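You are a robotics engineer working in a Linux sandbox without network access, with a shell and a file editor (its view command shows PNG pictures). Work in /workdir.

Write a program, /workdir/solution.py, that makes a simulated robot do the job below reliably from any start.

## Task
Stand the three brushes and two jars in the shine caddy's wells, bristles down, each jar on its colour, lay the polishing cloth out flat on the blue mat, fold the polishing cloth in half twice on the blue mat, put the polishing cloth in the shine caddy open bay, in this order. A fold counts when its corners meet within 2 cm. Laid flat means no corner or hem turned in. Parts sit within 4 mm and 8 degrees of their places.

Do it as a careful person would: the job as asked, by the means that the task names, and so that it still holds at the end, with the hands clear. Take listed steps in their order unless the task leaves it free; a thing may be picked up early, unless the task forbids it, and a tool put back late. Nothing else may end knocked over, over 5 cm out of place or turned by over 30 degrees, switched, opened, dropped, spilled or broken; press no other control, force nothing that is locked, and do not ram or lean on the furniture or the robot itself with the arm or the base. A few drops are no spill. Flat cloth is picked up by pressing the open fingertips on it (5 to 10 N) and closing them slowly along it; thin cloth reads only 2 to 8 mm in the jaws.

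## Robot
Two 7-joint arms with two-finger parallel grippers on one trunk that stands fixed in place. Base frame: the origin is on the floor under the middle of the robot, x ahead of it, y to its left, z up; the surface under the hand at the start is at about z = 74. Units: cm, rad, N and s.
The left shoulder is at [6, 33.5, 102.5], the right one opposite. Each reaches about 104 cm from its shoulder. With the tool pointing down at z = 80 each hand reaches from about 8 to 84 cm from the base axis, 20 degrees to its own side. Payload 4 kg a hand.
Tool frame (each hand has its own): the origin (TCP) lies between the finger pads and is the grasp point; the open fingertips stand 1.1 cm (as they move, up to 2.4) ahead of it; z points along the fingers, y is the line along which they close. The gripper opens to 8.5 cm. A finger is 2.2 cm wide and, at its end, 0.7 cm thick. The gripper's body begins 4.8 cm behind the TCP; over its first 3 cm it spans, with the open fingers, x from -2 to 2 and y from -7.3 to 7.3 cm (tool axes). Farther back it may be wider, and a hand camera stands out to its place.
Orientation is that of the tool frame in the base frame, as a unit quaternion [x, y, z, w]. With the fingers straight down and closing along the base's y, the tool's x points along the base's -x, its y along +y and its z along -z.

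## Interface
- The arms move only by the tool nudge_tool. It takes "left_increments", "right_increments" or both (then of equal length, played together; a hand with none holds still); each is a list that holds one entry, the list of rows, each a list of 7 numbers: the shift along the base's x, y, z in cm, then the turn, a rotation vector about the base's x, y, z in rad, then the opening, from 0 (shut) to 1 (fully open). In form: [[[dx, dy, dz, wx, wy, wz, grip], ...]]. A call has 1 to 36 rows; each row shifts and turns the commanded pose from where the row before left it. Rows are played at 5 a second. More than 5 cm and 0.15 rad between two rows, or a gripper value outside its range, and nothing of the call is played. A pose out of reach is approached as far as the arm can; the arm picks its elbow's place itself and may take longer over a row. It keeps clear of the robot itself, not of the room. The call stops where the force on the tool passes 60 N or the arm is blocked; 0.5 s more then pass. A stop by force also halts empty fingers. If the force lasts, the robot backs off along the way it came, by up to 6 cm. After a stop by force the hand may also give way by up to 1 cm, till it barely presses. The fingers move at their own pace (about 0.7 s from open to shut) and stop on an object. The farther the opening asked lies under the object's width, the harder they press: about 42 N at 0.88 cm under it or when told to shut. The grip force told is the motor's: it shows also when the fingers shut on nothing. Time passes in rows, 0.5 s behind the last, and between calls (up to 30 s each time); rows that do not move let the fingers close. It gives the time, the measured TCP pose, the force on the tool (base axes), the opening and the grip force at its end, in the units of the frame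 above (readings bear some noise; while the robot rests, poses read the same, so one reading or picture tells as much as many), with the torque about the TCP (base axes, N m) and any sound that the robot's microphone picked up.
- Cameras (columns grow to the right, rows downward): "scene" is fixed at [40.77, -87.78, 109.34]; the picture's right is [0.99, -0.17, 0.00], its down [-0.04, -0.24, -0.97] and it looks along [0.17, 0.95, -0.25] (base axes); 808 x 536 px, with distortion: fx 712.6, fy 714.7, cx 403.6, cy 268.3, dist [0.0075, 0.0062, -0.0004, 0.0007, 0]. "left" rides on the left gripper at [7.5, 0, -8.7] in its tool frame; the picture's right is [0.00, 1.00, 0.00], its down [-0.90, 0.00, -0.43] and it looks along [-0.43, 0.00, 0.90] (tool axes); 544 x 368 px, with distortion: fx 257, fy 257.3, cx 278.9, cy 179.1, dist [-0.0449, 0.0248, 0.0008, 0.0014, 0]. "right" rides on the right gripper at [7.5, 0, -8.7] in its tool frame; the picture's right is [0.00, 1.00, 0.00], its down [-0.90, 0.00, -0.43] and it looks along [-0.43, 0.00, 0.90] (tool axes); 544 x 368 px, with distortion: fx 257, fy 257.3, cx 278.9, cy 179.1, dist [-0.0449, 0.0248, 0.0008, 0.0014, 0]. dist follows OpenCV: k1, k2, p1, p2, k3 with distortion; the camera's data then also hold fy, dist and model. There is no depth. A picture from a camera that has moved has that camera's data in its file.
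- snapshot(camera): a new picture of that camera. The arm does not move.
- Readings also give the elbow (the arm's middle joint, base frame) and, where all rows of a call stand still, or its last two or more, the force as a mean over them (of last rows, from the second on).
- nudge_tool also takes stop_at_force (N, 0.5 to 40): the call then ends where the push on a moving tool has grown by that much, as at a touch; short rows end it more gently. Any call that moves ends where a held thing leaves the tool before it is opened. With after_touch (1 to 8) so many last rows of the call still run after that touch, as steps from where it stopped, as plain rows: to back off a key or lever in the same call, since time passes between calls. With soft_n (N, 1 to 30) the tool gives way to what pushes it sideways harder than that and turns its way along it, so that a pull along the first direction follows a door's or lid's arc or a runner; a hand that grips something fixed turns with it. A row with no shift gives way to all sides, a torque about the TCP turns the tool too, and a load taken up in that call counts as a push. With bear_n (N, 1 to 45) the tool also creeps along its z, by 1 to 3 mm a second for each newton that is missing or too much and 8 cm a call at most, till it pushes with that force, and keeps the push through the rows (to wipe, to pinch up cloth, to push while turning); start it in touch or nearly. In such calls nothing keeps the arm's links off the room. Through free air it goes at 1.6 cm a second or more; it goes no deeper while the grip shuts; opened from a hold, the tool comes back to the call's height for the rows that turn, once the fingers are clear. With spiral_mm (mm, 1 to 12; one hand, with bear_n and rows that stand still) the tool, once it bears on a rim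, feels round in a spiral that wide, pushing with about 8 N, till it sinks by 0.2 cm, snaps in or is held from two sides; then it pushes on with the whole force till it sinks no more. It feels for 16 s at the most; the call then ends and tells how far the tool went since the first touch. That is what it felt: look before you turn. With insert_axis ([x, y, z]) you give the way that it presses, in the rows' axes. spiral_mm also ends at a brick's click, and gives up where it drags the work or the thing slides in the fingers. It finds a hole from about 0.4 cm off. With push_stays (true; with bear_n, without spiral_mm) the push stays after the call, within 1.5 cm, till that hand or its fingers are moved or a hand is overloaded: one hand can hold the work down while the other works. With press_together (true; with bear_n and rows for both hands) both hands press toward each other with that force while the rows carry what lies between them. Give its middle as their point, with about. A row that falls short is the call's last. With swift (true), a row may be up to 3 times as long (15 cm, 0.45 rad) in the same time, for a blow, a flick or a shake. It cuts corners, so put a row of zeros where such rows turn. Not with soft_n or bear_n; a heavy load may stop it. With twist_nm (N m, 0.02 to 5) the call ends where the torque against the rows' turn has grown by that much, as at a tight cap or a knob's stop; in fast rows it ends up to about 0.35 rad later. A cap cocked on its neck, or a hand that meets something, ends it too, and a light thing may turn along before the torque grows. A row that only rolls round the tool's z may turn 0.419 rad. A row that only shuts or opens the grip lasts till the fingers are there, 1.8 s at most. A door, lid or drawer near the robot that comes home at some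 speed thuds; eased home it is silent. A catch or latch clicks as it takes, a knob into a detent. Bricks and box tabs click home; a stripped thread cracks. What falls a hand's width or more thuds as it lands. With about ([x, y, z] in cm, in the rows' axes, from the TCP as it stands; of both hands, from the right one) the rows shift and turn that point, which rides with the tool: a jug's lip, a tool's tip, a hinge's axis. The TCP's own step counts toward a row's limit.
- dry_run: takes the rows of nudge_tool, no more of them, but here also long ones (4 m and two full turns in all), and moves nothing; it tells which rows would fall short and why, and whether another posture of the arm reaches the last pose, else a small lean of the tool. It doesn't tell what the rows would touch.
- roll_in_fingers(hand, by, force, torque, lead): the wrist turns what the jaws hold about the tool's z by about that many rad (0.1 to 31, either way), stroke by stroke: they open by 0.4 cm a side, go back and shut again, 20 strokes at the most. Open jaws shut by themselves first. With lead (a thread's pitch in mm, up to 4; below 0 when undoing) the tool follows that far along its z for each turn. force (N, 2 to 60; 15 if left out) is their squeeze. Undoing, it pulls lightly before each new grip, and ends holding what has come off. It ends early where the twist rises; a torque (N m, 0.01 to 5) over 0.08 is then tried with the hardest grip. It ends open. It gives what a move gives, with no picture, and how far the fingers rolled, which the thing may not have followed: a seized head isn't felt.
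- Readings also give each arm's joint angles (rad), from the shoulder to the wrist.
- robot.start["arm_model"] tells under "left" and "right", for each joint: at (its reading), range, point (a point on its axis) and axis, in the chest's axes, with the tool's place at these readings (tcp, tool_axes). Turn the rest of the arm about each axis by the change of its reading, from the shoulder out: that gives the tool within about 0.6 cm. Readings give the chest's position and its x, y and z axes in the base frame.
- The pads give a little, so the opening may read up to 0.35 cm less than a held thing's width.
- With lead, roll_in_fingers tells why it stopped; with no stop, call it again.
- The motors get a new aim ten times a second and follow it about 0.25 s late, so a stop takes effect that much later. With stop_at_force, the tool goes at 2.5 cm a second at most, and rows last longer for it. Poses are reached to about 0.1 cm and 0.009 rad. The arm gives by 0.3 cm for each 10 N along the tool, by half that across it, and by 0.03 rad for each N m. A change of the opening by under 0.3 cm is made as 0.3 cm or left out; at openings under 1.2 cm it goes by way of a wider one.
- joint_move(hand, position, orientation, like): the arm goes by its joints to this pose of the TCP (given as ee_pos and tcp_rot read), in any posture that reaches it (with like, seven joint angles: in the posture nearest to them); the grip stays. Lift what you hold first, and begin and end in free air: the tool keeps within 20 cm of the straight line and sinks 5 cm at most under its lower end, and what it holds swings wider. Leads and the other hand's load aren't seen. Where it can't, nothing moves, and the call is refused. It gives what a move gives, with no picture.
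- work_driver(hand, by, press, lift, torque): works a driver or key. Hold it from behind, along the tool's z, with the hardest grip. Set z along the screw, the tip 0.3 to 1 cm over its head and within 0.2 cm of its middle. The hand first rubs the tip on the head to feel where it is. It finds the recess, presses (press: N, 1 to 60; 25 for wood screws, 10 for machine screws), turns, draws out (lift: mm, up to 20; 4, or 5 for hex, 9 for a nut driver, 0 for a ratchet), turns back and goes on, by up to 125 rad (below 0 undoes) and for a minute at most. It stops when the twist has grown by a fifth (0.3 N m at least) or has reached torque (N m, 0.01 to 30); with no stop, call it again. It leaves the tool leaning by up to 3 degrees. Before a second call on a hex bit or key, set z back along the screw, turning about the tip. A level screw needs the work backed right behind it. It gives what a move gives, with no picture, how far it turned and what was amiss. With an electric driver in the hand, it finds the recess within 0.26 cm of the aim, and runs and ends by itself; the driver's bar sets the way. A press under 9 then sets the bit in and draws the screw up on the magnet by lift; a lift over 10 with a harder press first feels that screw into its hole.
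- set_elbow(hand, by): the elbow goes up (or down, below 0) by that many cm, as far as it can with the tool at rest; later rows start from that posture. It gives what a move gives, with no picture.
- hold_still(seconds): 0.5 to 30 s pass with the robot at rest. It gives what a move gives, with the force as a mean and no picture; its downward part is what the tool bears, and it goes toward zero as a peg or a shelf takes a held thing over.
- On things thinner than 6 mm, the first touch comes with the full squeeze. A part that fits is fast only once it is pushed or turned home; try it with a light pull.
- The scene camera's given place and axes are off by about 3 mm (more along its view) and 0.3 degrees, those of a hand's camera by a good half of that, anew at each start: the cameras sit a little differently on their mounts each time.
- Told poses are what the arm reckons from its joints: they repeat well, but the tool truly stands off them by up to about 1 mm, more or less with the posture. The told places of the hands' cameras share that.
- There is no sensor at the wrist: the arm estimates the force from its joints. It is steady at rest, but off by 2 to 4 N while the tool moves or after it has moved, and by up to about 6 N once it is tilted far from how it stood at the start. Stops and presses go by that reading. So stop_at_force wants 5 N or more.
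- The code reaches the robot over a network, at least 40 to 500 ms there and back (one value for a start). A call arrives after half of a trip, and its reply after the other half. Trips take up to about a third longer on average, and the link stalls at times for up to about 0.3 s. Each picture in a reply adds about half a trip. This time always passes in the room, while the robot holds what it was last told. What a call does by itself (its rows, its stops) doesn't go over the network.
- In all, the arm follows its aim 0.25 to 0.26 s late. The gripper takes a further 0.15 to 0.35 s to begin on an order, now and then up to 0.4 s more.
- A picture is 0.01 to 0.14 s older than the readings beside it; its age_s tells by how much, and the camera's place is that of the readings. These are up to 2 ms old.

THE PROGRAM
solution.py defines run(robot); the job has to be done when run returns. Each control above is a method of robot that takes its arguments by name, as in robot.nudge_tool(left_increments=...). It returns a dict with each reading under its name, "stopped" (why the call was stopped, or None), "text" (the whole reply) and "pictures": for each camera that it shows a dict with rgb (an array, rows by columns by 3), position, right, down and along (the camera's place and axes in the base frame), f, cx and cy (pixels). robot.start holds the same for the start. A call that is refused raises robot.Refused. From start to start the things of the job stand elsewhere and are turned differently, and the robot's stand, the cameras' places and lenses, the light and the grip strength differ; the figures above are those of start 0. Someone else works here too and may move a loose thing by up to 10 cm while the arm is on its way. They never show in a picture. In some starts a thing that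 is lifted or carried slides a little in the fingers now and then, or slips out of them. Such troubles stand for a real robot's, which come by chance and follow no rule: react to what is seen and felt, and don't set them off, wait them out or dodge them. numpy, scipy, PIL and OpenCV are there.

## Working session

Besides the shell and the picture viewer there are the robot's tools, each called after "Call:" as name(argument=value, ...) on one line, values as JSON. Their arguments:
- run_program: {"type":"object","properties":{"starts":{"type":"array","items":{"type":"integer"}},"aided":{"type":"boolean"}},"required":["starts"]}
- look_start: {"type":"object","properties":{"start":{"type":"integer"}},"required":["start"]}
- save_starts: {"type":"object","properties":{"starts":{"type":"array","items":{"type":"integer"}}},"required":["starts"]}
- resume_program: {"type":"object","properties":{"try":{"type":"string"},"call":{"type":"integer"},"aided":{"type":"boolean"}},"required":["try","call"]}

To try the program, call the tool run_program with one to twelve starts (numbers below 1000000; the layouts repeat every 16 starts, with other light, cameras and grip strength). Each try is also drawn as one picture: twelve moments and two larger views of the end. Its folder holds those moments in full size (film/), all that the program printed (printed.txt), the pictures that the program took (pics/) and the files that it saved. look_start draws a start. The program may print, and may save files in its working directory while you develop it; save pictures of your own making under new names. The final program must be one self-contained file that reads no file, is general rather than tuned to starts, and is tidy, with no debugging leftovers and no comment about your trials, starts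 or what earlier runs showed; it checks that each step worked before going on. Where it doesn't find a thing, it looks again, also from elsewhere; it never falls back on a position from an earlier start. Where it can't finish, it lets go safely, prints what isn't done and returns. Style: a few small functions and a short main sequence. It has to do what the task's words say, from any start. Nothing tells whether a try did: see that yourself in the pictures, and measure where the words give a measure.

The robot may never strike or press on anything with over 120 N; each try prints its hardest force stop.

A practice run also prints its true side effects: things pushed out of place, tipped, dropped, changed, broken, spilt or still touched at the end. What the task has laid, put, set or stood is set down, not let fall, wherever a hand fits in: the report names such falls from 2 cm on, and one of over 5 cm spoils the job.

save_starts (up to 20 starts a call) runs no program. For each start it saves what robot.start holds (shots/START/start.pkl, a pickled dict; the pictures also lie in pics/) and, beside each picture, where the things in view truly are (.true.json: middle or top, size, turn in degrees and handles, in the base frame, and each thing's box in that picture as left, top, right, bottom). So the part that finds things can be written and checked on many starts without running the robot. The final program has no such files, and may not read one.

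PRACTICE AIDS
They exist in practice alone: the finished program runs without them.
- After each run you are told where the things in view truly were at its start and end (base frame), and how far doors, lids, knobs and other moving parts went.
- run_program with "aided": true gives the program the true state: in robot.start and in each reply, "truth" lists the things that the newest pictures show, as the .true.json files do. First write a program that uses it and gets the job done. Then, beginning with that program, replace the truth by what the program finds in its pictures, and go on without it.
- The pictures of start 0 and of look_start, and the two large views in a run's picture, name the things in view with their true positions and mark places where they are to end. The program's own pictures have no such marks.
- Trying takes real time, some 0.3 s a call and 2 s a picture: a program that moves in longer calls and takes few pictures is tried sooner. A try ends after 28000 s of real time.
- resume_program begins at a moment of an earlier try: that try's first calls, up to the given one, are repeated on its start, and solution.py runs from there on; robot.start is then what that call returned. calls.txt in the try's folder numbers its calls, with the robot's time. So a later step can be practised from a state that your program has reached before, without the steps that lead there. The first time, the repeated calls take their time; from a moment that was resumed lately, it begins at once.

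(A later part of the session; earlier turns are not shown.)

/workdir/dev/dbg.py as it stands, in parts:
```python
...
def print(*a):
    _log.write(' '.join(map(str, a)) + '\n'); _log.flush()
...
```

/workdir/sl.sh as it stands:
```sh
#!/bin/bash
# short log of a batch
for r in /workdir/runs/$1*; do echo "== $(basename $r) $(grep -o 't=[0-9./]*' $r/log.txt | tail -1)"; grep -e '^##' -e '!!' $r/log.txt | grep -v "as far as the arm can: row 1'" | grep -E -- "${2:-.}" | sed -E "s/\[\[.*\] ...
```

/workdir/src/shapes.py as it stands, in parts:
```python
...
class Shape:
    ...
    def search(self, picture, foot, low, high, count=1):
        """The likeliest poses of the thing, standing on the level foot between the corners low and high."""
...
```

View /workdir/v/a.png

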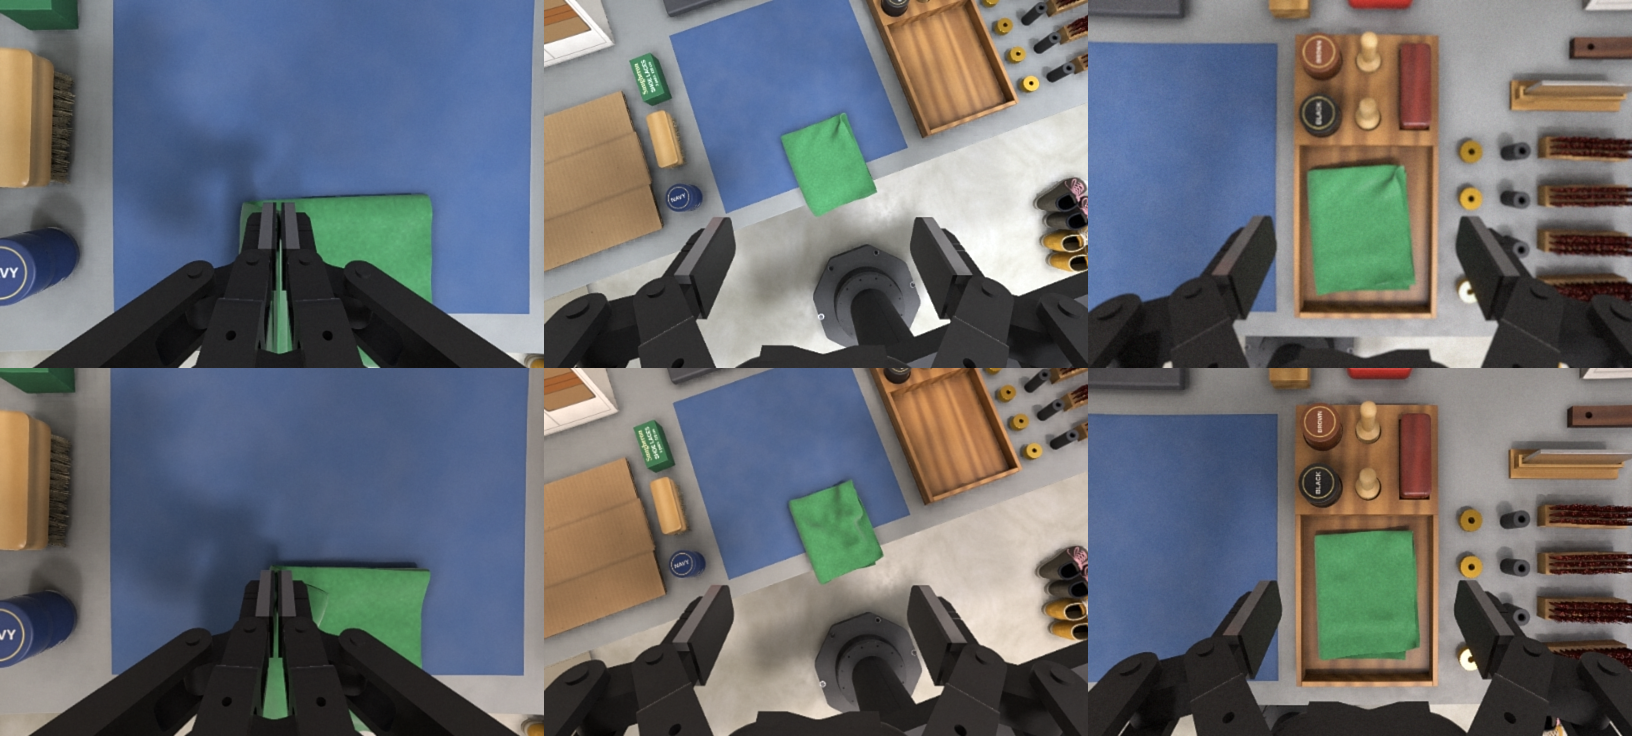

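```bash
cd /workdir; for s in 132 125; do f=runs/109_start$s/log.txt; n=$(grep -n '## STEP fold_across' $f | head -1 | cut -d: -f1); echo "== $s"; sed -n "$((n-12)),$((n+9))p" $f | sed -E 's/f=\[[^]]*\] //g' | cut -c1-290; done; grep -c untwist runs/109*/log.txt
```

```text
== 132
[392] snap left
[393] t=1102.7/2742 l p=[47.78, 21.33, 78.99] a=[-89, 49, 70] gap=0.18 e=[20, 72, 98] q=[-1.2, 1.7, -0.8, 2.3, 0.9, -0.4, 2.4] r p=[47.74, -2.26, 79.05] a=[90, 5, -70] gap=0.15 e=[28, -1, 120] q=[1.0, 1.2, -0.2, 2.2, 2.2, 1.5, -1.7]
[394] snap left
[395] snap right
## juts [1.8  2.15] sides [21.7 -4.2]
[396] t=1105.7/2753 l p=[45.86, 21.02, 76.76] a=[-89, 49, 70] gap=0.18 e=[19, 72, 95] q=[-1.2, 1.8, -0.8, 2.3, 1.0, -0.5, 2.5] r p=[45.03, -2.48, 76.9] a=[90, 5, -70] gap=0.15 e=[27, 1, 116] q=[1.0, 1.2, -0.2, 2.2, 2.1, 1.6, -1.8]
[397] t=1107.3/2758 l p=[45.87, 21.03, 76.76] a=[-89, 49, 70] gap=1.48 e=[19, 72, 95] q=[-1.2, 1.8, -0.8, 2.3, 1.0, -0.5, 2.5] r p=[45.01, -2.57, 76.88] a=[89, 6, -70] gap=1.48 e=[27, 1, 116] q=[1.0, 1.2, -0.2, 2.2, 2.1, 1.6, -1.8]
[398] t=1109.0/2762 l p=[42.41, 21.09, 77.83] a=[-90, 48, 70] gap=1.48 e=[17, 73, 96] q=[-1.3, 1.7, -0.7, 2.4, 1.0, -0.5, 2.5] r p=[41.57, -2.57, 77.93] a=[89, 6, -70] gap=1.48 e=[24, 2, 117] q=[1.1, 1.2, -0.3, 2.3, 2.0, 1.6, -1.8]
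[399] t=1112.3/2765 l p=[47.09, 25.03, 94.47] a=[-90, 48, 15] gap=1.48 e=[18, 65, 127] q=[-1.2, 1.0, -1.3, 2.0, 0.1, 0.7, 1.7] r p=[46.34, -6.56, 94.67] a=[90, 5, -15] gap=1.48 e=[29, -36, 137] q=[-0.1, 0.6, -1.1, 1.8, 0.9, 1.0, 0.2]
[400] t=1114.7/2767 r p=[49.8, -16.67, 102.16] a=[30, 30, 0] gap=8.51 e=[14, -42, 143] q=[-0.8, 0.3, -1.3, 2.0, 0.5, 0.6, -0.2]
[401] t=1118.1/2771 l p=[46.35, 13.41, 110.22] a=[-20, 30, 0] gap=8.51 e=[5, 32, 145] q=[-1.7, 0.0, -2.1, 1.8, 0.1, 0.8, -0.1]
[402] snap left
## STEP fold_across
## box folded [54.7  9. ] [16.9 26.2 15.3 26.5] [0.3 0.7 0.4 0.2] [16.7 26.9] 422 [[63.1, 22.1], [46.2, 22.2], [47.1, -3.9], [62.4, -4.4]]
[403] t=1122.4/2776 l p=[49.66, 42.99, 102.18] a=[-30, 30, 0] gap=8.51 e=[7, 49, 141] q=[-1.4, 0.4, -1.2, 1.9, -0.0, 0.8, 0.8] r p=[49.79, -16.67, 102.16] a=[30, 30, 0] gap=8.51 e=[14, -42, 143] q=[-0.8, 0.3, -1.3, 2.0, 0.5, 0.6, -0.2]
## untwist left [-1.424, 0.407, -1.203, 1.864, -0.005, 0.757, 0.848]
[404] t=1124.6/2777
[405] t=1129.6/2781 r p=[43.59, 17.4, 78.41] a=[88, 22, -80] gap=5.59 e=[26, 2, 112] q=[1.1, 1.3, -0.4, 1.8, 2.3, 1.7, -1.4]
[406] t=1132.0/2783 r p=[46.89, 17.39, 74.51] a=[88, 22, -76] gap=5.59 e=[29, 1, 111] q=[1.0, 1.4, -0.4, 1.8, 2.4, 1.6, -1.4]
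[407] t=1134.8/2789 r p=[46.31, 17.35, 77.02] a=[91, 19, -76] gap=2.55 e=[28, 1, 113] q=[1.0, 1.3, -0.4, 1.8, 2.4, 1.6, -1.4]
[408] t=1136.3/2793 r p=[46.32, 17.38, 76.71] a=[91, 19, -76] gap=0.93 e=[28, 1, 113] q=[1.0, 1.3, -0.4, 1.8, 2.4, 1.6, -1.4]
[409] t=1138.5/2799 r p=[46.3, 19.96, 76.74] a=[91, 19, -76] gap=0.93 e=[28, 2, 113] q=[1.0, 1.3, -0.4, 1.7, 2.4, 1.5, -1.3]
== 125
[274] snap left
[275] t=589.2/1611 l p=[47.89, 21.15, 79.05] a=[-90, 48, 70] gap=0.15 e=[23, 71, 101] q=[-1.1, 1.6, -0.8, 2.3, 1.1, -0.6, 2.3] r p=[47.86, -2.4, 79.2] a=[89, 6, -70] gap=0.15 e=[9, 6, 117] q=[1.5, 1.2, 0.5, 2.3, -0.9, -1.0, 1.0]
[276] snap left
[277] snap right
## juts [1.95 2.05] sides [21.9 -3.4]
[278] t=591.4/1623 l p=[45.79, 21.33, 76.8] a=[-90, 48, 70] gap=0.15 e=[22, 72, 98] q=[-1.2, 1.7, -0.7, 2.3, 1.1, -0.6, 2.3] r p=[45.21, -2.17, 76.98] a=[89, 6, -70] gap=0.15 e=[7, 7, 115] q=[1.6, 1.3, 0.4, 2.3, -1.0, -1.0, 1.0]
[279] t=592.8/1627 l p=[45.76, 21.35, 76.8] a=[-90, 48, 70] gap=1.48 e=[21, 72, 98] q=[-1.2, 1.7, -0.7, 2.3, 1.1, -0.6, 2.3] r p=[45.21, -2.18, 76.98] a=[89, 6, -70] gap=1.48 e=[7, 7, 115] q=[1.6, 1.3, 0.4, 2.3, -1.0, -1.0, 1.0]
[280] t=594.5/1634 l p=[42.32, 21.38, 77.84] a=[-90, 48, 70] gap=1.48 e=[20, 72, 99] q=[-1.2, 1.7, -0.6, 2.4, 1.1, -0.6, 2.4] r p=[41.69, -2.16, 78.08] a=[89, 6, -70] gap=1.48 e=[3, 7, 116] q=[1.7, 1.2, 0.4, 2.3, -1.1, -1.0, 1.0]
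[281] t=597.9/1638 l p=[46.93, 25.36, 94.54] a=[-90, 48, 15] gap=1.48 e=[18, 66, 126] q=[-1.2, 1.0, -1.4, 2.0, 0.2, 0.7, 1.6] r p=[46.47, -6.06, 94.66] a=[90, 5, -15] gap=1.48 e=[11, -14, 140] q=[1.3, 0.5, 1.0, 1.8, -0.5, 0.8, 1.5]
[282] t=600.3/1641 r p=[49.92, -22.05, 102.16] a=[30, 30, 0] gap=8.52 e=[9, -26, 144] q=[1.3, 0.2, 1.4, 2.0, -0.7, 0.7, 1.0]
[283] t=603.3/1645 l p=[46.45, 13.38, 110.21] a=[-20, 30, 0] gap=8.52 e=[5, 32, 145] q=[-1.7, 0.0, -2.1, 1.8, 0.1, 0.8, -0.1]
[284] snap left
## STEP fold_across
## box folded [55.1  9.2] [16.3 25.5 16.2 26.2] [0.5 0.1 0.5 0.1] [16.4 26.4] 419 [[63.4, 22.3], [47.1, 22.0], [46.9, -3.5], [63.0, -3.9]]
[285] t=606.7/1649 l p=[49.82, 37.9, 102.17] a=[-30, 30, 0] gap=8.52 e=[8, 47, 142] q=[-1.4, 0.4, -1.2, 1.9, -0.0, 0.7, 0.7] r p=[49.95, -22.05, 102.29] a=[30, 30, 0] gap=8.52 e=[9, -26, 144] q=[1.3, 0.2, 1.4, 2.0, -0.7, 0.7, 1.0]
## untwist left [-1.365, 0.351, -1.239, 1.922, -0.021, 0.696, 0.749]
[286] t=609.4/1651
## untwist right [1.286, 0.161, 1.358, 2.033, -0.672, 0.721, 0.995]
[287] t=615.1/1657
[288] t=623.1/1663 r p=[43.91, 17.27, 78.24] a=[89, 20, -80] gap=5.64 e=[-3, 8, 109] q=[1.8, 1.4, 0.6, 1.9, -1.2, -0.8, 1.2]
[289] t=625.4/1665 r p=[47.28, 17.29, 74.34] a=[89, 21, -76] gap=5.64 e=[2, 9, 108] q=[1.7, 1.4, 0.6, 1.8, -1.0, -0.8, 1.1]
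[290] t=628.0/1672 r p=[46.73, 17.29, 76.9] a=[89, 20, -76] gap=2.64 e=[1, 8, 110] q=[1.7, 1.4, 0.6, 1.8, -1.0, -0.8, 1.1]
runs/109_start120/log.txt:2
runs/109_start121/log.txt:4
runs/109_start122/log.txt:4
runs/109_start123/log.txt:4
runs/109_start124/log.txt:3
runs/109_start125/log.txt:3
runs/109_start126/log.txt:2
runs/109_start127/log.txt:4
runs/109_start128/log.txt:5
runs/109_start129/log.txt:3
runs/109_start130/log.txt:3
runs/109_start132/log.txt:3
```

```bash
cd /workdir; ./sl.sh 108 'STEP flat|meet' 2600 | tr ';' '\n' | grep -E '==|folded|rest|bay|gripped|down' | cut -c1-230 | head -130
```

```text
== 108_start108 t=815.8/1911
meet gripped o0.98
meet down 10=3.4 32=3.0 o0.5
meet folded 10=0.1 32=1.5 o0.49
meet gripped 10=0.1 32=1.4 o0.5
meet down2 10=0.5 20=3.5 21=3.7 30=2.0 31=2.2 32=1.5 o0.26
meet folded 10=0.5 20=0.7 21=1.1 30=0.4 31=0.3 32=0.9 o0.26
meet gripped 10=0.3 20=0.7 21=0.5 30=0.8 31=0.5 32=0.2 o0.25
meet rest 10=0.5 20=0.7 21=0.4 30=0.6 31=0.3 32=0.2 o0.24
meet bay 10=0.6 20=0.7 21=1.3 30=0.4 31=0.5 32=1.0 o0.26
== 108_start109 t=1156.7/2521
== 108_start110 t=882.9/2069
meet gripped o0.97
meet down 10=3.2 32=2.8 o0.51
meet folded 10=2.2 32=0.8 o0.51
meet gripped 10=0.1 32=1.0 o0.51
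meet down2 10=0.4 20=3.5 21=3.7 30=2.9 31=3.2 32=0.8 o0.23
meet folded 10=1.2 20=0.9 21=2.1 30=0.9 31=1.7 32=0.8 o0.26
meet gripped 10=0.3 20=0.5 21=0.4 30=0.7 31=0.5 32=0.3 o0.25
meet rest 10=1.1 20=0.5 21=1.4 30=0.7 31=1.3 32=0.4 o0.24
meet bay 10=1.2 20=1.1 21=1.9 30=0.8 31=1.4 32=1.0 o0.26
== 108_start111 t=1193.3/2593
meet gripped o0.96
meet gripped o0.97
meet down 10=2.7 32=2.6 o0.49
meet folded 10=2.1 32=1.4 o0.49
meet gripped 10=2.0 32=1.4 o0.49
meet down2 10=2.4 20=2.3 21=2.5 30=3.2 31=3.3 32=1.2 o0.25
meet folded 10=1.7 20=0.4 21=1.7 30=1.1 31=2.0 32=0.9 o0.26
meet gripped 10=1.5 20=0.3 21=1.7 30=0.3 31=1.7 32=0.0 o0.24
meet rest 10=1.4 20=0.4 21=1.7 30=0.9 31=1.9 32=0.6 o0.25
meet bay 10=1.5 20=0.5 21=2.0 30=1.8 31=2.7 32=1.4 o0.26
== 108_start112 t=840.2/1776
meet gripped o0.96
meet down 10=3.2 32=2.5 o0.48
meet folded 10=1.6 32=0.9 o0.49
meet gripped 10=1.1 32=0.9 o0.49
meet down2 10=0.9 20=3.3 21=3.4 30=2.7 31=3.0 32=1.0 o0.23
meet folded 10=1.3 20=1.2 21=1.5 30=1.2 31=1.4 32=1.0 o0.26
meet gripped 10=1.1 20=0.9 21=0.4 30=1.3 31=0.9 32=0.7 o0.25
meet rest 10=1.1 20=1.0 21=0.5 30=1.4 31=1.1 32=0.7 o0.25
meet bay 10=1.3 20=1.5 21=0.9 30=1.6 31=1.2 32=0.9 o0.27
== 108_start113 t=682.1/1452
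meet gripped o0.97
meet down 10=3.0 32=2.6 o0.48
meet folded 10=1.0 32=1.5 o0.5
meet gripped 10=0.7 32=1.5 o0.5
meet down2 10=0.6 20=2.9 21=3.1 30=1.8 31=1.9 32=1.2 o0.25
meet folded 10=1.1 20=1.0 21=0.8 30=0.7 31=0.6 32=0.4 o0.26
meet gripped 10=1.2 20=0.5 21=0.8 30=0.7 31=0.5 32=0.3 o0.25
meet rest 10=1.1 20=0.6 21=0.6 30=0.8 31=0.4 32=0.3 o0.24
meet bay 10=1.1 20=1.2 21=0.8 30=0.8 31=0.5 32=0.5 o0.26
== 108_start114 t=859.4/2035
meet gripped o0.98
meet down 10=2.2 32=2.6 o0.49
meet folded 10=0.8 32=1.7 o0.49
meet gripped 10=0.4 32=1.7 o0.48
meet down2 10=0.1 20=3.2 21=3.3 30=2.6 31=2.7 32=1.7 o0.24
meet folded 10=0.7 20=1.4 21=1.9 30=1.9 31=1.9 32=1.8 o0.25
meet gripped 10=0.5 20=0.5 21=0.8 30=2.1 31=1.8 32=1.7 o0.24
meet rest 10=0.7 20=0.7 21=1.2 30=2.1 31=1.8 32=1.8 o0.24
meet bay 10=0.7 20=1.4 21=1.9 30=2.0 31=1.8 32=1.9 o0.27
== 108_start115 t=667.0/1431
meet gripped o0.97
meet down 10=1.6 32=3.4 o0.48
meet folded 10=0.7 32=1.2 o0.49
meet gripped 10=0.6 32=1.2 o0.49
meet down2 10=0.5 20=3.4 21=3.8 30=3.3 31=3.8 32=1.4 o0.25
meet folded 10=0.4 20=2.7 21=2.8 30=1.6 31=1.9 32=1.4 o0.26
meet gripped 10=0.5 20=1.2 21=0.7 30=0.3 31=0.4 32=1.0 o0.25
meet rest 10=0.5 20=1.5 21=1.3 30=0.5 31=0.4 32=1.1 o0.25
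meet bay 10=0.6 20=2.2 21=2.3 30=1.2 31=1.4 32=1.1 o0.27
== 108_start116 t=1400.1/3379
meet gripped o0.96
meet down 10=2.7 32=3.1 o0.5
meet folded 10=0.9 32=1.1 o0.5
meet gripped 10=0.9 32=0.8 o0.5
== 108_start117 t=975.4/2187
meet gripped o0.98
meet down 10=4.0 32=2.4 o0.5
meet folded 10=1.2 32=1.2 o0.49
meet gripped 10=0.8 32=1.2 o0.5
meet down2 10=1.2 20=3.7 21=3.8 30=4.9 31=4.8 32=1.3 o0.25
meet folded 10=1.0 20=1.1 21=0.5 30=2.0 31=1.1 32=1.1 o0.25
meet gripped 10=0.2 20=0.7 21=0.7 30=0.4 31=0.5 32=0.7 o0.24
meet rest 10=1.0 20=1.2 21=0.7 30=1.2 31=0.2 32=0.8 o0.24
meet bay 10=0.9 20=1.3 21=0.5 30=1.5 31=0.6 32=0.6 o0.26
== 108_start118 t=691.1/1617
meet gripped o0.98
meet down 10=2.8 32=2.4 o0.51
meet folded 10=0.6 32=0.9 o0.51
meet gripped 10=0.6 32=0.8 o0.51
meet down2 10=0.2 20=3.2 21=3.3 30=3.4 31=3.4 32=0.5 o0.25
meet folded 10=1.0 20=0.6 21=1.3 30=0.7 31=1.2 32=0.5 o0.25
meet gripped 10=1.2 20=0.6 21=1.3 30=0.5 31=0.9 32=0.9 o0.25
meet rest 10=1.1 20=0.5 21=1.1 30=0.7 31=0.8 32=1.0 o0.24
meet bay 10=1.2 20=0.9 21=1.0 30=0.8 31=1.0 32=0.3 o0.27
== 108_start119 t=956.8/2154
meet gripped o0.97
meet down 10=4.4 32=2.6 o0.49
meet folded 10=3.7 32=0.9 o0.5
meet gripped 10=3.7 32=0.5 o0.49
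meet down2 10=3.1 20=3.7 21=3.1 30=3.8 31=3.1 32=0.1 o0.24
meet folded 10=2.6 20=1.9 21=2.8 30=2.4 31=2.6 32=0.8 o0.26
meet gripped 10=2.3 20=0.9 21=3.0 30=0.7 31=2.4 32=0.7 o0.25
meet rest 10=2.2 20=1.0 21=3.0 30=0.9 31=2.6 32=0.8 o0.24
meet bay 10=2.4 20=1.4 21=2.9 30=1.6 31=2.4 32=0.9 o0.27
```

```bash
cd /workdir; for r in 105 106 107 108; do ./sl.sh $r 'meet bay|box bay' 400 | grep -A1 == | grep meet | cut -c1-200; done; grep -n -E 'BAY_|CADDY_|WALL' src/shapes.py src/parts.py | head -20; grep -n -A22 'def meet' dev/*.py | head -50
```

```text
meet bay 10=1.2 20=1.8 21=1.0 30=1.7 31=0.7 32=0.3 o0.27;box bay [ 64.4 -27.1] [16.3 12.9 16.3 12.9] [0.4 0. 0.5 0.7] [13.1 16.6] 210 ;
meet bay 10=1.4 20=1.5 21=0.2 30=1.6 31=0.6 32=0.4 o0.26;box bay [ 64.6 -21.9] [16.2 12.9 15. 13. ] [0.3 0.2 0.3 0.1] [13.2 16.3] 203 ;
meet bay 10=0.8 20=1.7 21=1.3 30=0.9 31=0.2 32=1.1 o0.25;box bay [ 63.6 -22.5] [16.5 12.7 16.5 13. ] [0.3 0.3 0.5 0.5] [13.2 16.8] 212 ;
meet bay 10=1.3 20=2.0 21=2.7 30=2.1 31=3.2 32=1.3 o0.26;box bay [ 60.4 -18. ] [17.5 12.7 15.3 13.4] [0.7 0.1 0.9 0.1] [13.4 17.8] 212 ;
meet bay 10=0.8 20=0.4 21=0.6 30=1.2 31=0.9 32=0.8 o0.26;box bay [ 61. -17.4] [16.3 12.8 15.3 13.2] [0.5 0.2 0.2 0.5] [13.3 16.4] 204 ;
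meet bay 10=0.6 20=1.0 21=0.8 30=0.5 31=0.7 32=1.2 o0.26;box bay [ 60.7 -20.8] [16.4 13.1 15.5 12.8] [0.4 0.1 0.4 0.3] [13.1 16.6] 206 ;
meet bay 10=4.4 20=4.6 30=3.8 31=7.3 32=1.3 o0.16;box bay [ 60. -20.5] [ 9.3 12.8 10.3 9.1] [0. 1.1 2.2 1.3] [11.2 13.1] 104 ;meet bay 10=2.0 20=0.8 21=1.8 30=1.3 31=1.2 32=0.7 o0.26;box bay [ 64.2 -2
meet bay 10=1.0 20=0.9 21=1.8 30=0.5 31=0.7 32=1.1 o0.26;box bay [ 65.1 -16.3] [16.3 12.7 15.6 13.3] [0.5 0.2 0.3 0.4] [13.4 16.5] 206 ;
meet bay 10=1.1 20=0.9 21=0.9 30=0.4 31=0.9 32=0.6 o0.26;box bay [ 64.2 -16.9] [16.3 12.8 15.6 13.1] [0.4 0.2 0. 0.6] [13.1 16.6] 205 ;
meet bay 10=1.6 20=0.9 21=2.3 30=1.2 31=2.6 32=0.6 o0.26;box bay [ 63.2 -26.5] [16.1 12.9 16.2 13.1] [0.3 0.1 0.6 0.4] [13.4 16.8] 209 ;
meet bay 10=1.6 20=1.0 21=2.1 30=1.6 31=1.9 32=1.0 o0.26;box bay [ 63.9 -26.8] [16.6 12.8 15.7 13.1] [0.6 0.3 0.9 0.3] [13.3 16.7] 207 ;
meet bay 10=0.6 20=0.7 21=1.3 30=0.4 31=0.5 32=1.0 o0.26;box bay [ 64.3 -21.6] [16.2 12.9 16.1 12.8] [0.3 0.1 0.4 0.3] [13. 16.6] 208 ;
meet bay 10=1.2 20=1.1 21=1.9 30=0.8 31=1.4 32=1.0 o0.26;box bay [ 64.5 -26.7] [16.7 12.7 15.9 13.1] [0.4 0.1 0.2 0.3] [13.2 16.9] 210 ;
meet bay 10=1.5 20=0.5 21=2.0 30=1.8 31=2.7 32=1.4 o0.26;box bay [ 60.7 -18.3] [16.1 13.1 16.6 12.6] [0.4 0. 0.7 0.4] [13.1 16.7] 209 ;
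meet bay 10=1.3 20=1.5 21=0.9 30=1.6 31=1.2 32=0.9 o0.27;box bay [ 61.2 -17.8] [16.4 13.3 16. 13.1] [0.3 0.3 0.5 0.3] [13.5 16.8] 212 ;
meet bay 10=1.1 20=1.2 21=0.8 30=0.8 31=0.5 32=0.5 o0.26;box bay [ 61.7 -20.5] [16.2 13.2 14.8 13.1] [0.5 0.2 0.5 0.1] [13.3 16.4] 203 ;
meet bay 10=0.7 20=1.4 21=1.9 30=2.0 31=1.8 32=1.9 o0.27;box bay [ 64.5 -26.4] [16.4 12.7 17.1 13.1] [0.7 0.3 0.7 0.7] [13.2 17.1] 213 ;
meet bay 10=0.6 20=2.2 21=2.3 30=1.2 31=1.4 32=1.1 o0.27;box bay [ 64.9 -16.2] [16. 13. 16.8 12.4] [0.2 0.2 0.3 0.4] [13. 16.8] 208 ;
meet bay 10=0.9 20=1.3 21=0.5 30=1.5 31=0.6 32=0.6 o0.26;box bay [ 64.7 -27.6] [16.5 13. 16.3 12.6] [0.3 0.3 0.2 0. ] [13. 16.6] 210 ;
meet bay 10=1.2 20=0.9 21=1.0 30=0.8 31=1.0 32=0.3 o0.27;box bay [ 64.2 -27. ] [16.3 13.1 16.1 12.7] [0.4 0.3 0.3 0.4] [13.3 16.4] 208 ;
meet bay 10=2.4 20=1.4 21=2.9 30=1.6 31=2.4 32=0.9 o0.27;box bay [ 64.5 -26.2] [16.3 13.1 16.8 12.7] [0.6 0.2 0.7 0.2] [13.3 16.9] 213 ;
src/shapes.py:127:BAY_MIDDLE, BAY_LONG, BAY_WIDE = -6.65, 21.3, 16.8
src/shapes.py:128:CADDY_HEIGHT, CADDY_FLOOR = 2.8, 0.8
src/parts.py:49:    return np.array([*spot_on(caddy, *well), caddy[2] + CADDY_FLOOR, caddy[3]])
src/parts.py:54:    found = part.shape.find([picture], caddy[2] + np.array([0.5, CADDY_HEIGHT]), caddy, 4)
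src/parts.py:104:    return max([caddy[2] + CADDY_HEIGHT + 1.4, pose[2] + 1.5] + tops)
src/parts.py:155:    bring(arms, part, (at(arms.place["right"], caddy[2] + CADDY_FLOOR + 0.5),), step=0.4, stop_at_force=5)
src/parts.py:167:    feet = caddy[2] + np.array([CADDY_FLOOR, CADDY_HEIGHT])
src/parts.py:176:        rise = pose[2] - caddy[2] - CADDY_FLOOR * inside
src/parts.py:186:    own = (spot - spot_on(caddy, BAY_MIDDLE, 0)) @ axes_of(caddy).T
src/parts.py:187:    half = np.array([BAY_LONG, BAY_WIDE]) / 2
src/parts.py:195:    if not apart(pose, [spot_on(caddy, *well) for well in JAR_WELLS], 1.5) and pose[2] < caddy[2] + CADDY_HEIGHT - 1:
src/parts.py:202:    if tips[2] < caddy[2] + CADDY_HEIGHT + 1:
src/parts.py:247:    black, brown = sorted(JAR_WELLS, key=lambda well: redness(picture, place_of(caddy, well), caddy[2] + CADDY_FLOOR))
dev/dbg.py:41:def meet(arms, text, snap=True):
dev/dbg.py-42-    if 'truth' not in arms.robot.r.start: return
dev/dbg.py-43-    if snap: arms.look('scene')
dev/dbg.py-44-    t = truth(arms, 'polishing cloth')
dev/dbg.py-45-    if not t: return print('## meet', text, 'unseen')
dev/dbg.py-46-    c = np.array(t[0]['own_corners'])
dev/dbg.py-47-    print('## meet', text, *[f'{i}{j}={np.linalg.norm(c[i] - c[j]):.1f}' for i in range(4) for j in range(i) if np.linalg.norm(c[i] - c[j]) < 8], c.tolist(), 'open', t[0]['lies_open'])
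dev/dbg.py-48-def true_pose(arms, pose, caddy=0):
dev/dbg.py-49-    names = ('shine caddy',) if caddy else ('black cream jar', 'brown cream jar', 'dauber brush', 'shine brush')
dev/dbg.py-50-    ts = [t for t in arms.robot.truth if t['name'] in names]
dev/dbg.py-51-    if not ts: return ''
dev/dbg.py-52-    t = min(ts, key=lambda t: np.linalg.norm(pose[:2] - t['centre'][:2]))
dev/dbg.py-53-    return f"err {pose[:3] - [*t['centre'][:2], t['foot_top_z'][0]]} yaw {wrap(pose[3] - t['yaw'], 90):.1f} tilt {t['tilt']}"
dev/dbg.py-54-def see(arms, mat, name):
dev/dbg.py-55-    cloth = look_at_cloth(arms, mat); mark(arms, 'look'); print('## STEP', name); meet(arms, name, False); show_box(cloth, name)
dev/dbg.py-56-    return cloth
dev/dbg.py-57-SETUPS = {36: ([70.74, 13.2], 31.0, 53.0, 48.74, [0.28, 0.56], [-0.04, 0]), 43: ([70.95, 3], 20.8, 52.6, 48.75, [0, -0.05], [0.09, 0]),
dev/dbg.py-58-          38: ([70.66, 3], 20.4, 52.8, 48.86, [0.03, 0.14], [-0.12, 0]), 42: ([70.66, 3.1], 20.8, 52.6, 48.76, [0.07, 0.14], [0.01, 0]),
dev/dbg.py-59-          34: ([70.88, 3.3], 20.8, 52.8, 48.78, [0.04, 0.12], [0.12, 0])}
dev/dbg.py-60-def setup(robot, n):
dev/dbg.py-61-    arms = resume(robot); s = SETUPS[n]
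dev/dbg.py-62-    arms.camera_shift = {'left': np.array(s[4], float), 'right': np.array(s[5], float)}
dev/dbg.py-63-    mat = Mat(*s[:4]); print('## mat', mat.middle, mat.left, mat.near, mat.edge)
```

```bash
cd /workdir; python3 - <<'E'
import glob,re
for f in sorted(glob.glob('runs/10[89]_start*/log.txt')):
    L=open(f).read().split('\n'); out=[]; last=None; unt=False
    for l in L:
        if l.startswith('## untwist right'): unt=True
        m=re.search(r' r p=\[([^]]*)\] a=\[([^]]*)\].* q=\[([^]]*)\]',l)
        if m:
            a=[int(x) for x in m.group(2).split(',')]; q=[float(x) for x in m.group(3).split(',')]
            if abs(a[2]+80)<2 and abs(a[0]-90)<6: out.append(('U' if unt else '-')+f'{last[0]},{last[2]}->{q[4]}')
            last=q; unt=False
    print(f[5:17],out)
E
./sl.sh 109 'flat\?|STEP flat|overhang' 3000 | grep -A1 start123 | tr ';' '\n' | tail -9
```

```text
108_start108 ['--0.2,-0.4->2.0', 'U1.3,1.3->-1.2', '-0.6,0.5->-0.9']
108_start109 []
108_start110 ['-0.3,0.4->-1.1', 'U1.2,1.6->-1.2', '-0.0,0.1->-0.9']
108_start111 ['-0.0,-0.3->1.8', 'U-0.8,-1.4->1.9', '--0.0,-0.3->-1.2', 'U0.9,0.7->-0.9']
108_start112 ['--0.7,-0.8->2.0', 'U1.1,1.2->-1.2', '-0.5,0.5->-0.9']
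108_start113 ['U-1.1,-1.3->2.0', 'U0.9,0.9->-1.1', '-0.1,0.1->-0.9']
108_start114 ['U-0.9,-0.9->2.0', '-0.7,0.8->-1.2', '--0.1,-0.0->-0.9']
108_start115 ['U1.3,1.2->1.9', '--0.1,-0.4->-1.2', '-0.8,0.6->-0.9']
108_start116 ['-0.1,-0.2->-1.2', '--0.0,-0.3->2.2']
108_start117 ['--0.6,-0.6->-1.1', 'U1.2,1.5->-1.2', '--0.0,0.0->-0.9']
108_start118 ['U-1.2,-1.4->2.0', 'U1.0,1.1->-1.2', '--0.2,-0.1->-0.9']
108_start119 ['U-1.2,-1.4->2.0', 'U1.0,1.1->-1.1', '-0.0,0.1->-0.9']
109_start120 ['--0.1,-0.1->-1.2', '--0.7,-0.7->-1.1', '--0.1,-0.0->-0.9']
109_start121 ['--0.7,-0.7->2.0', 'U0.8,0.9->-1.1', '-0.1,0.1->-0.9']
109_start122 ['U-1.2,-1.4->2.0', 'U0.9,1.0->-1.1', '--0.1,-0.0->-0.9']
109_start123 ['U-1.0,-1.1->-1.1', '-0.5,0.6->-1.1', '-0.6,0.7->-1.1', 'U1.2,1.5->-1.1', '--0.0,0.0->-0.9']
109_start124 ['--0.6,-0.8->2.0', 'U1.1,1.2->-1.1', '-0.6,0.6->-0.9']
109_start125 ['--0.6,-0.8->2.0', 'U1.3,1.4->-1.2', '-0.6,0.5->-0.9']
109_start126 ['--0.2,-0.2->-1.1', 'U1.1,1.4->-1.1', '--0.0,0.0->-0.9']
109_start127 ['U-0.8,-1.5->1.8', '--0.0,-0.3->-1.1', '-0.7,0.5->-0.9']
109_start128 ['U-1.0,-1.2->1.9', 'U0.9,0.9->-1.1', '-0.3,0.3->-0.9']
109_start129 ['-0.6,0.6->-1.2', 'U1.2,1.5->-1.1', '-0.3,0.3->-0.9']
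109_start130 ['--0.4,-0.4->-1.2', 'U1.2,1.5->-1.1', '--0.0,0.1->-0.9']
109_start132 ['--0.8,-1.3->2.0', '--0.8,-1.3->2.3']
flat? [68.7 3.3] [32.1 26. 29.4 22.3] [1. 0.8 0.7 1.4] 0.7 728
flat? [64.5 0.7] [28.6 11. 23.1 8. ] [0.8 1.7 2.4 1.8] 1.4 211
flat? [72.9 2. ] [29.7 19.5 26.7 19.8] [1. 1. 2.7 0.8] 1.9 535
flat? [69.4 4.5] [32.3 25.3 31. 24.7] [0.2 1.2 0.6 0.4] 0.3 784
flat? [68.7 4. ] [32.3 25.1 32.5 24.9] [0. 0.3 0.3 0.4] 0.2 808
STEP flat
overhang [-4.57 -2.61] [-4.83 -2.66]
overhang [2.17 1.5 ] [1.86 1.08]
```

```bash
cd /workdir; grep -h 'meet bay' runs/108*/log.txt runs/107*/log.txt | sed 's/.*\[\[/[[/' | cut -c1-140; grep -h 'meet rest' runs/108*/log.txt | sed 's/.*\[\[/[[/' | cut -c1-140; grep -n -A12 'def view_caddy' src/parts.py; sed -n 1,40p dev/dbg.py; cat mk.sh
```

```text
[[56.6, -28.5, 75.7], [57.2, -28.4, 75.9], [56.1, -28.4, 75.2], [56.9, -28.8, 75.7]] open 0.26
[[57.1, -33.7, 75.6], [57.5, -33.1, 76.5], [56.4, -33.2, 74.9], [57.4, -33.1, 75.1]] open 0.26
[[54.0, -25.2, 75.9], [54.9, -24.0, 75.7], [53.6, -25.5, 75.8], [52.4, -25.0, 75.2]] open 0.26
[[53.6, -23.5, 75.0], [52.8, -22.8, 75.8], [52.6, -22.4, 75.0], [53.3, -21.9, 75.2]] open 0.27
[[55.2, -28.1, 75.8], [54.6, -27.2, 75.8], [54.3, -27.6, 75.2], [54.7, -27.6, 75.5]] open 0.26
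[[57.9, -34.0, 75.9], [58.4, -33.8, 76.3], [56.8, -33.2, 75.5], [58.1, -32.0, 76.2]] open 0.27
[[56.5, -23.5, 75.1], [56.5, -22.9, 74.9], [58.3, -22.9, 76.3], [57.5, -23.4, 75.7]] open 0.27
[[56.7, -33.5, 76.3], [56.5, -33.7, 75.4], [56.3, -34.1, 75.2], [56.1, -33.6, 74.9]] open 0.26
[[56.8, -34.2, 75.4], [56.8, -33.0, 75.6], [56.4, -33.6, 74.9], [56.2, -33.7, 75.1]] open 0.27
[[56.4, -32.8, 75.2], [57.9, -30.9, 75.4], [57.4, -33.8, 75.2], [57.8, -33.3, 75.8]] open 0.27
[[56.4, -27.8, 76.4], [57.0, -28.5, 75.4], [57.0, -28.4, 75.2], [56.7, -28.3, 74.9]] open 0.26
[[55.5, -28.3, 75.7], [55.7, -28.5, 75.0], [56.8, -29.2, 75.0], [55.8, -28.7, 74.9]] open 0.25
[[54.1, -23.7, 75.7], [52.9, -23.6, 75.3], [54.5, -25.7, 75.8], [55.7, -25.1, 75.7]] open 0.26
[[52.3, -23.2, 75.0], [52.8, -23.0, 75.6], [52.7, -23.2, 75.0], [53.4, -23.6, 75.2]] open 0.26
[[54.3, -28.3, 75.6], [54.1, -27.7, 75.6], [53.7, -27.8, 74.9], [54.7, -28.1, 75.5]] open 0.26
[[63.3, -26.7, 75.5], [66.2, -23.4, 75.5], [58.8, -27.5, 75.6], [59.5, -26.4, 75.3]] open 0.16
[[56.1, -33.5, 75.2], [57.7, -32.3, 75.3], [56.7, -33.7, 75.7], [57.1, -33.1, 75.9]] open 0.26
[[57.9, -23.4, 75.6], [58.8, -23.6, 75.9], [57.4, -23.0, 74.9], [58.3, -23.5, 75.4]] open 0.26
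[[57.3, -23.5, 75.2], [56.2, -23.2, 75.1], [56.6, -23.6, 75.8], [57.0, -23.5, 75.4]] open 0.26
[[56.5, -33.6, 74.9], [58.0, -34.2, 75.1], [55.8, -33.6, 75.4], [55.8, -33.1, 75.8]] open 0.26
[[56.8, -33.4, 75.5], [57.8, -32.8, 76.6], [57.3, -34.0, 74.9], [58.2, -34.2, 75.4]] open 0.26
[[56.0, 4.0, 77.5], [56.4, 3.9, 77.2], [56.2, 3.7, 76.9], [56.3, 3.6, 77.1]] open 0.24
[[55.8, -0.6, 77.5], [56.8, -0.4, 77.8], [55.6, -0.4, 77.1], [55.9, -0.2, 76.9]] open 0.24
[[56.6, 8.9, 76.8], [56.9, 10.1, 76.1], [56.3, 8.9, 77.1], [55.7, 9.0, 77.0]] open 0.25
[[55.9, 2.3, 76.2], [55.4, 2.8, 77.0], [55.6, 3.1, 76.7], [55.9, 3.7, 76.5]] open 0.25
[[56.5, 0.2, 76.7], [56.0, 1.1, 77.2], [56.0, 0.6, 76.8], [56.1, 0.8, 77.0]] open 0.24
[[56.1, -1.3, 76.4], [56.8, -1.1, 76.3], [55.7, -0.7, 76.6], [56.6, 0.7, 76.0]] open 0.24
[[55.8, 8.9, 77.1], [55.9, 9.2, 76.7], [57.2, 9.3, 76.7], [56.2, 9.1, 77.0]] open 0.25
[[56.3, -0.9, 78.0], [55.4, -0.9, 77.5], [55.7, -1.5, 77.2], [55.3, -0.8, 77.3]] open 0.24
[[56.0, -1.2, 77.1], [56.1, -0.1, 77.2], [56.1, -1.0, 76.6], [55.6, -0.7, 77.4]] open 0.24
[[55.7, 0.1, 76.9], [56.3, 1.9, 75.8], [55.8, -0.9, 76.7], [56.4, -0.4, 76.9]] open 0.24
21:def view_caddy(arms, near=None):
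22-    """The caddy's pose and a picture from above it."""
23-    for spot in [near] * (near is not None) + list(np.array([(69.0, -22), (66, -36), (66, -6)])):
24-        picture = look_down(arms, spot, TABLE + 24)
25-        caddy, agreement = CADDY.find([picture], [TABLE], spot, half=(30, 30))[0]
26-        if np.linalg.norm(caddy[:2] - spot[:2]) > 4 and agreement > 0.3:
27-            picture = look_down(arms, caddy, TABLE + 24)
28-            caddy, agreement = CADDY.fit([picture], caddy, 0.8)
29-        print("## caddy", caddy, round(agreement, 2))
30-        if agreement > 0.35:
31-            return caddy, picture
32-    raise Failed("the caddy was not found")
33-

# ---- debugging
import time, pickle
_log = open('log.txt', 'w')
def print(*a):
    _log.write(' '.join(map(str, a)) + '\n'); _log.flush()
np.set_printoptions(precision=2, suppress=True, legacy='1.25')
class Spy:
    def __init__(s, robot):
        s.r = robot; s.n = 0; s.Refused = robot.Refused; s.start = robot.start; s.truth = robot.start.get('truth', []); s.t0 = time.time()
        if 'left_ee_pos' not in s.start: s.start = robot.hold_still(seconds=0.5)
    def __getattr__(s, name):
        def call(**kw):
            L = getattr(s.r, name)(**kw); s.n += 1
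            s.truth = L.get('truth', [])
            if name == 'snapshot':
                print(f"[{s.n}] snap {kw['camera']}")
            elif 'time_s' in L:
                hs = [h for h in ('left', 'right') if h + '_increments' in kw]
                print(f"[{s.n}] t={L['time_s']}/{time.time()-s.t0:.0f}{' STOP' if L['stopped'] else ''}", *[f"{h[0]} p={L[h+'_ee_pos']} a={angles(Rotation.from_quat(L[h+'_tcp_rot'])).round().astype(int).tolist()} f={L[h+'_ft_force']} gap={L[h+'_finger_gap']} e={np.round(L[h+'_elbow']).astype(int).tolist()} q={np.round(L[h+'_joint angles'],1).tolist()}" for h in hs])
                extra = [l[:120] for l in L['text'].split('\n') if not l.startswith(('time_s', 'left_', 'right_', 'chest', 'left joints', 'right joints')) and 'as much as was asked' not in l and 'stops so far' not in l]
                if extra: print('   !!', extra)
                if L['time_s'] > s.__dict__.get('cap', 1e9): raise Cut()
            return L
        return call
def truth(arms, name):
    return [t for t in arms.robot.truth if t['name'] == name]
def mark(arms, text, snap=True):
    if text != "look": return print("##", text)
    if snap and 'truth' in arms.robot.r.start: arms.look('scene')
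    t = truth(arms, 'polishing cloth')
    if not t: return print('##', text)
    c = np.array(t[0]['own_corners'])
    tips = {h: arms.tcp(h) + 1.6 * arms.turn[h].apply(UP) for h in HANDS if arms.gap[h] == 0}
    near = {h[0]: (int(np.argmin(np.linalg.norm(c - p, axis=1))), round(float(np.min(np.linalg.norm(c - p, axis=1))), 1)) for h, p in tips.items()}
    print('##', text, near, c.tolist(), 'open', t[0]['lies_open'], 'top', t[0]['top_z'], 'edges', np.linalg.norm(c - np.roll(c, -1, 0), axis=1).round(1))
def resume(robot):
    arms = Arms(Spy(robot))
    for h in HANDS: arms.gap[h] = 0 if arms.width(h) < 1 else min(OPEN, arms.width(h))
    return arms
#!/bin/bash
cd /workdir; cat src/motion.py src/vision.py src/shapes.py src/parts.py src/cloth.py $(ls src/fold.py 2>/dev/null) dev/dbg.py "$@" > solution.py; python3 -c "import solution" ; rm -f log.txt; date
```

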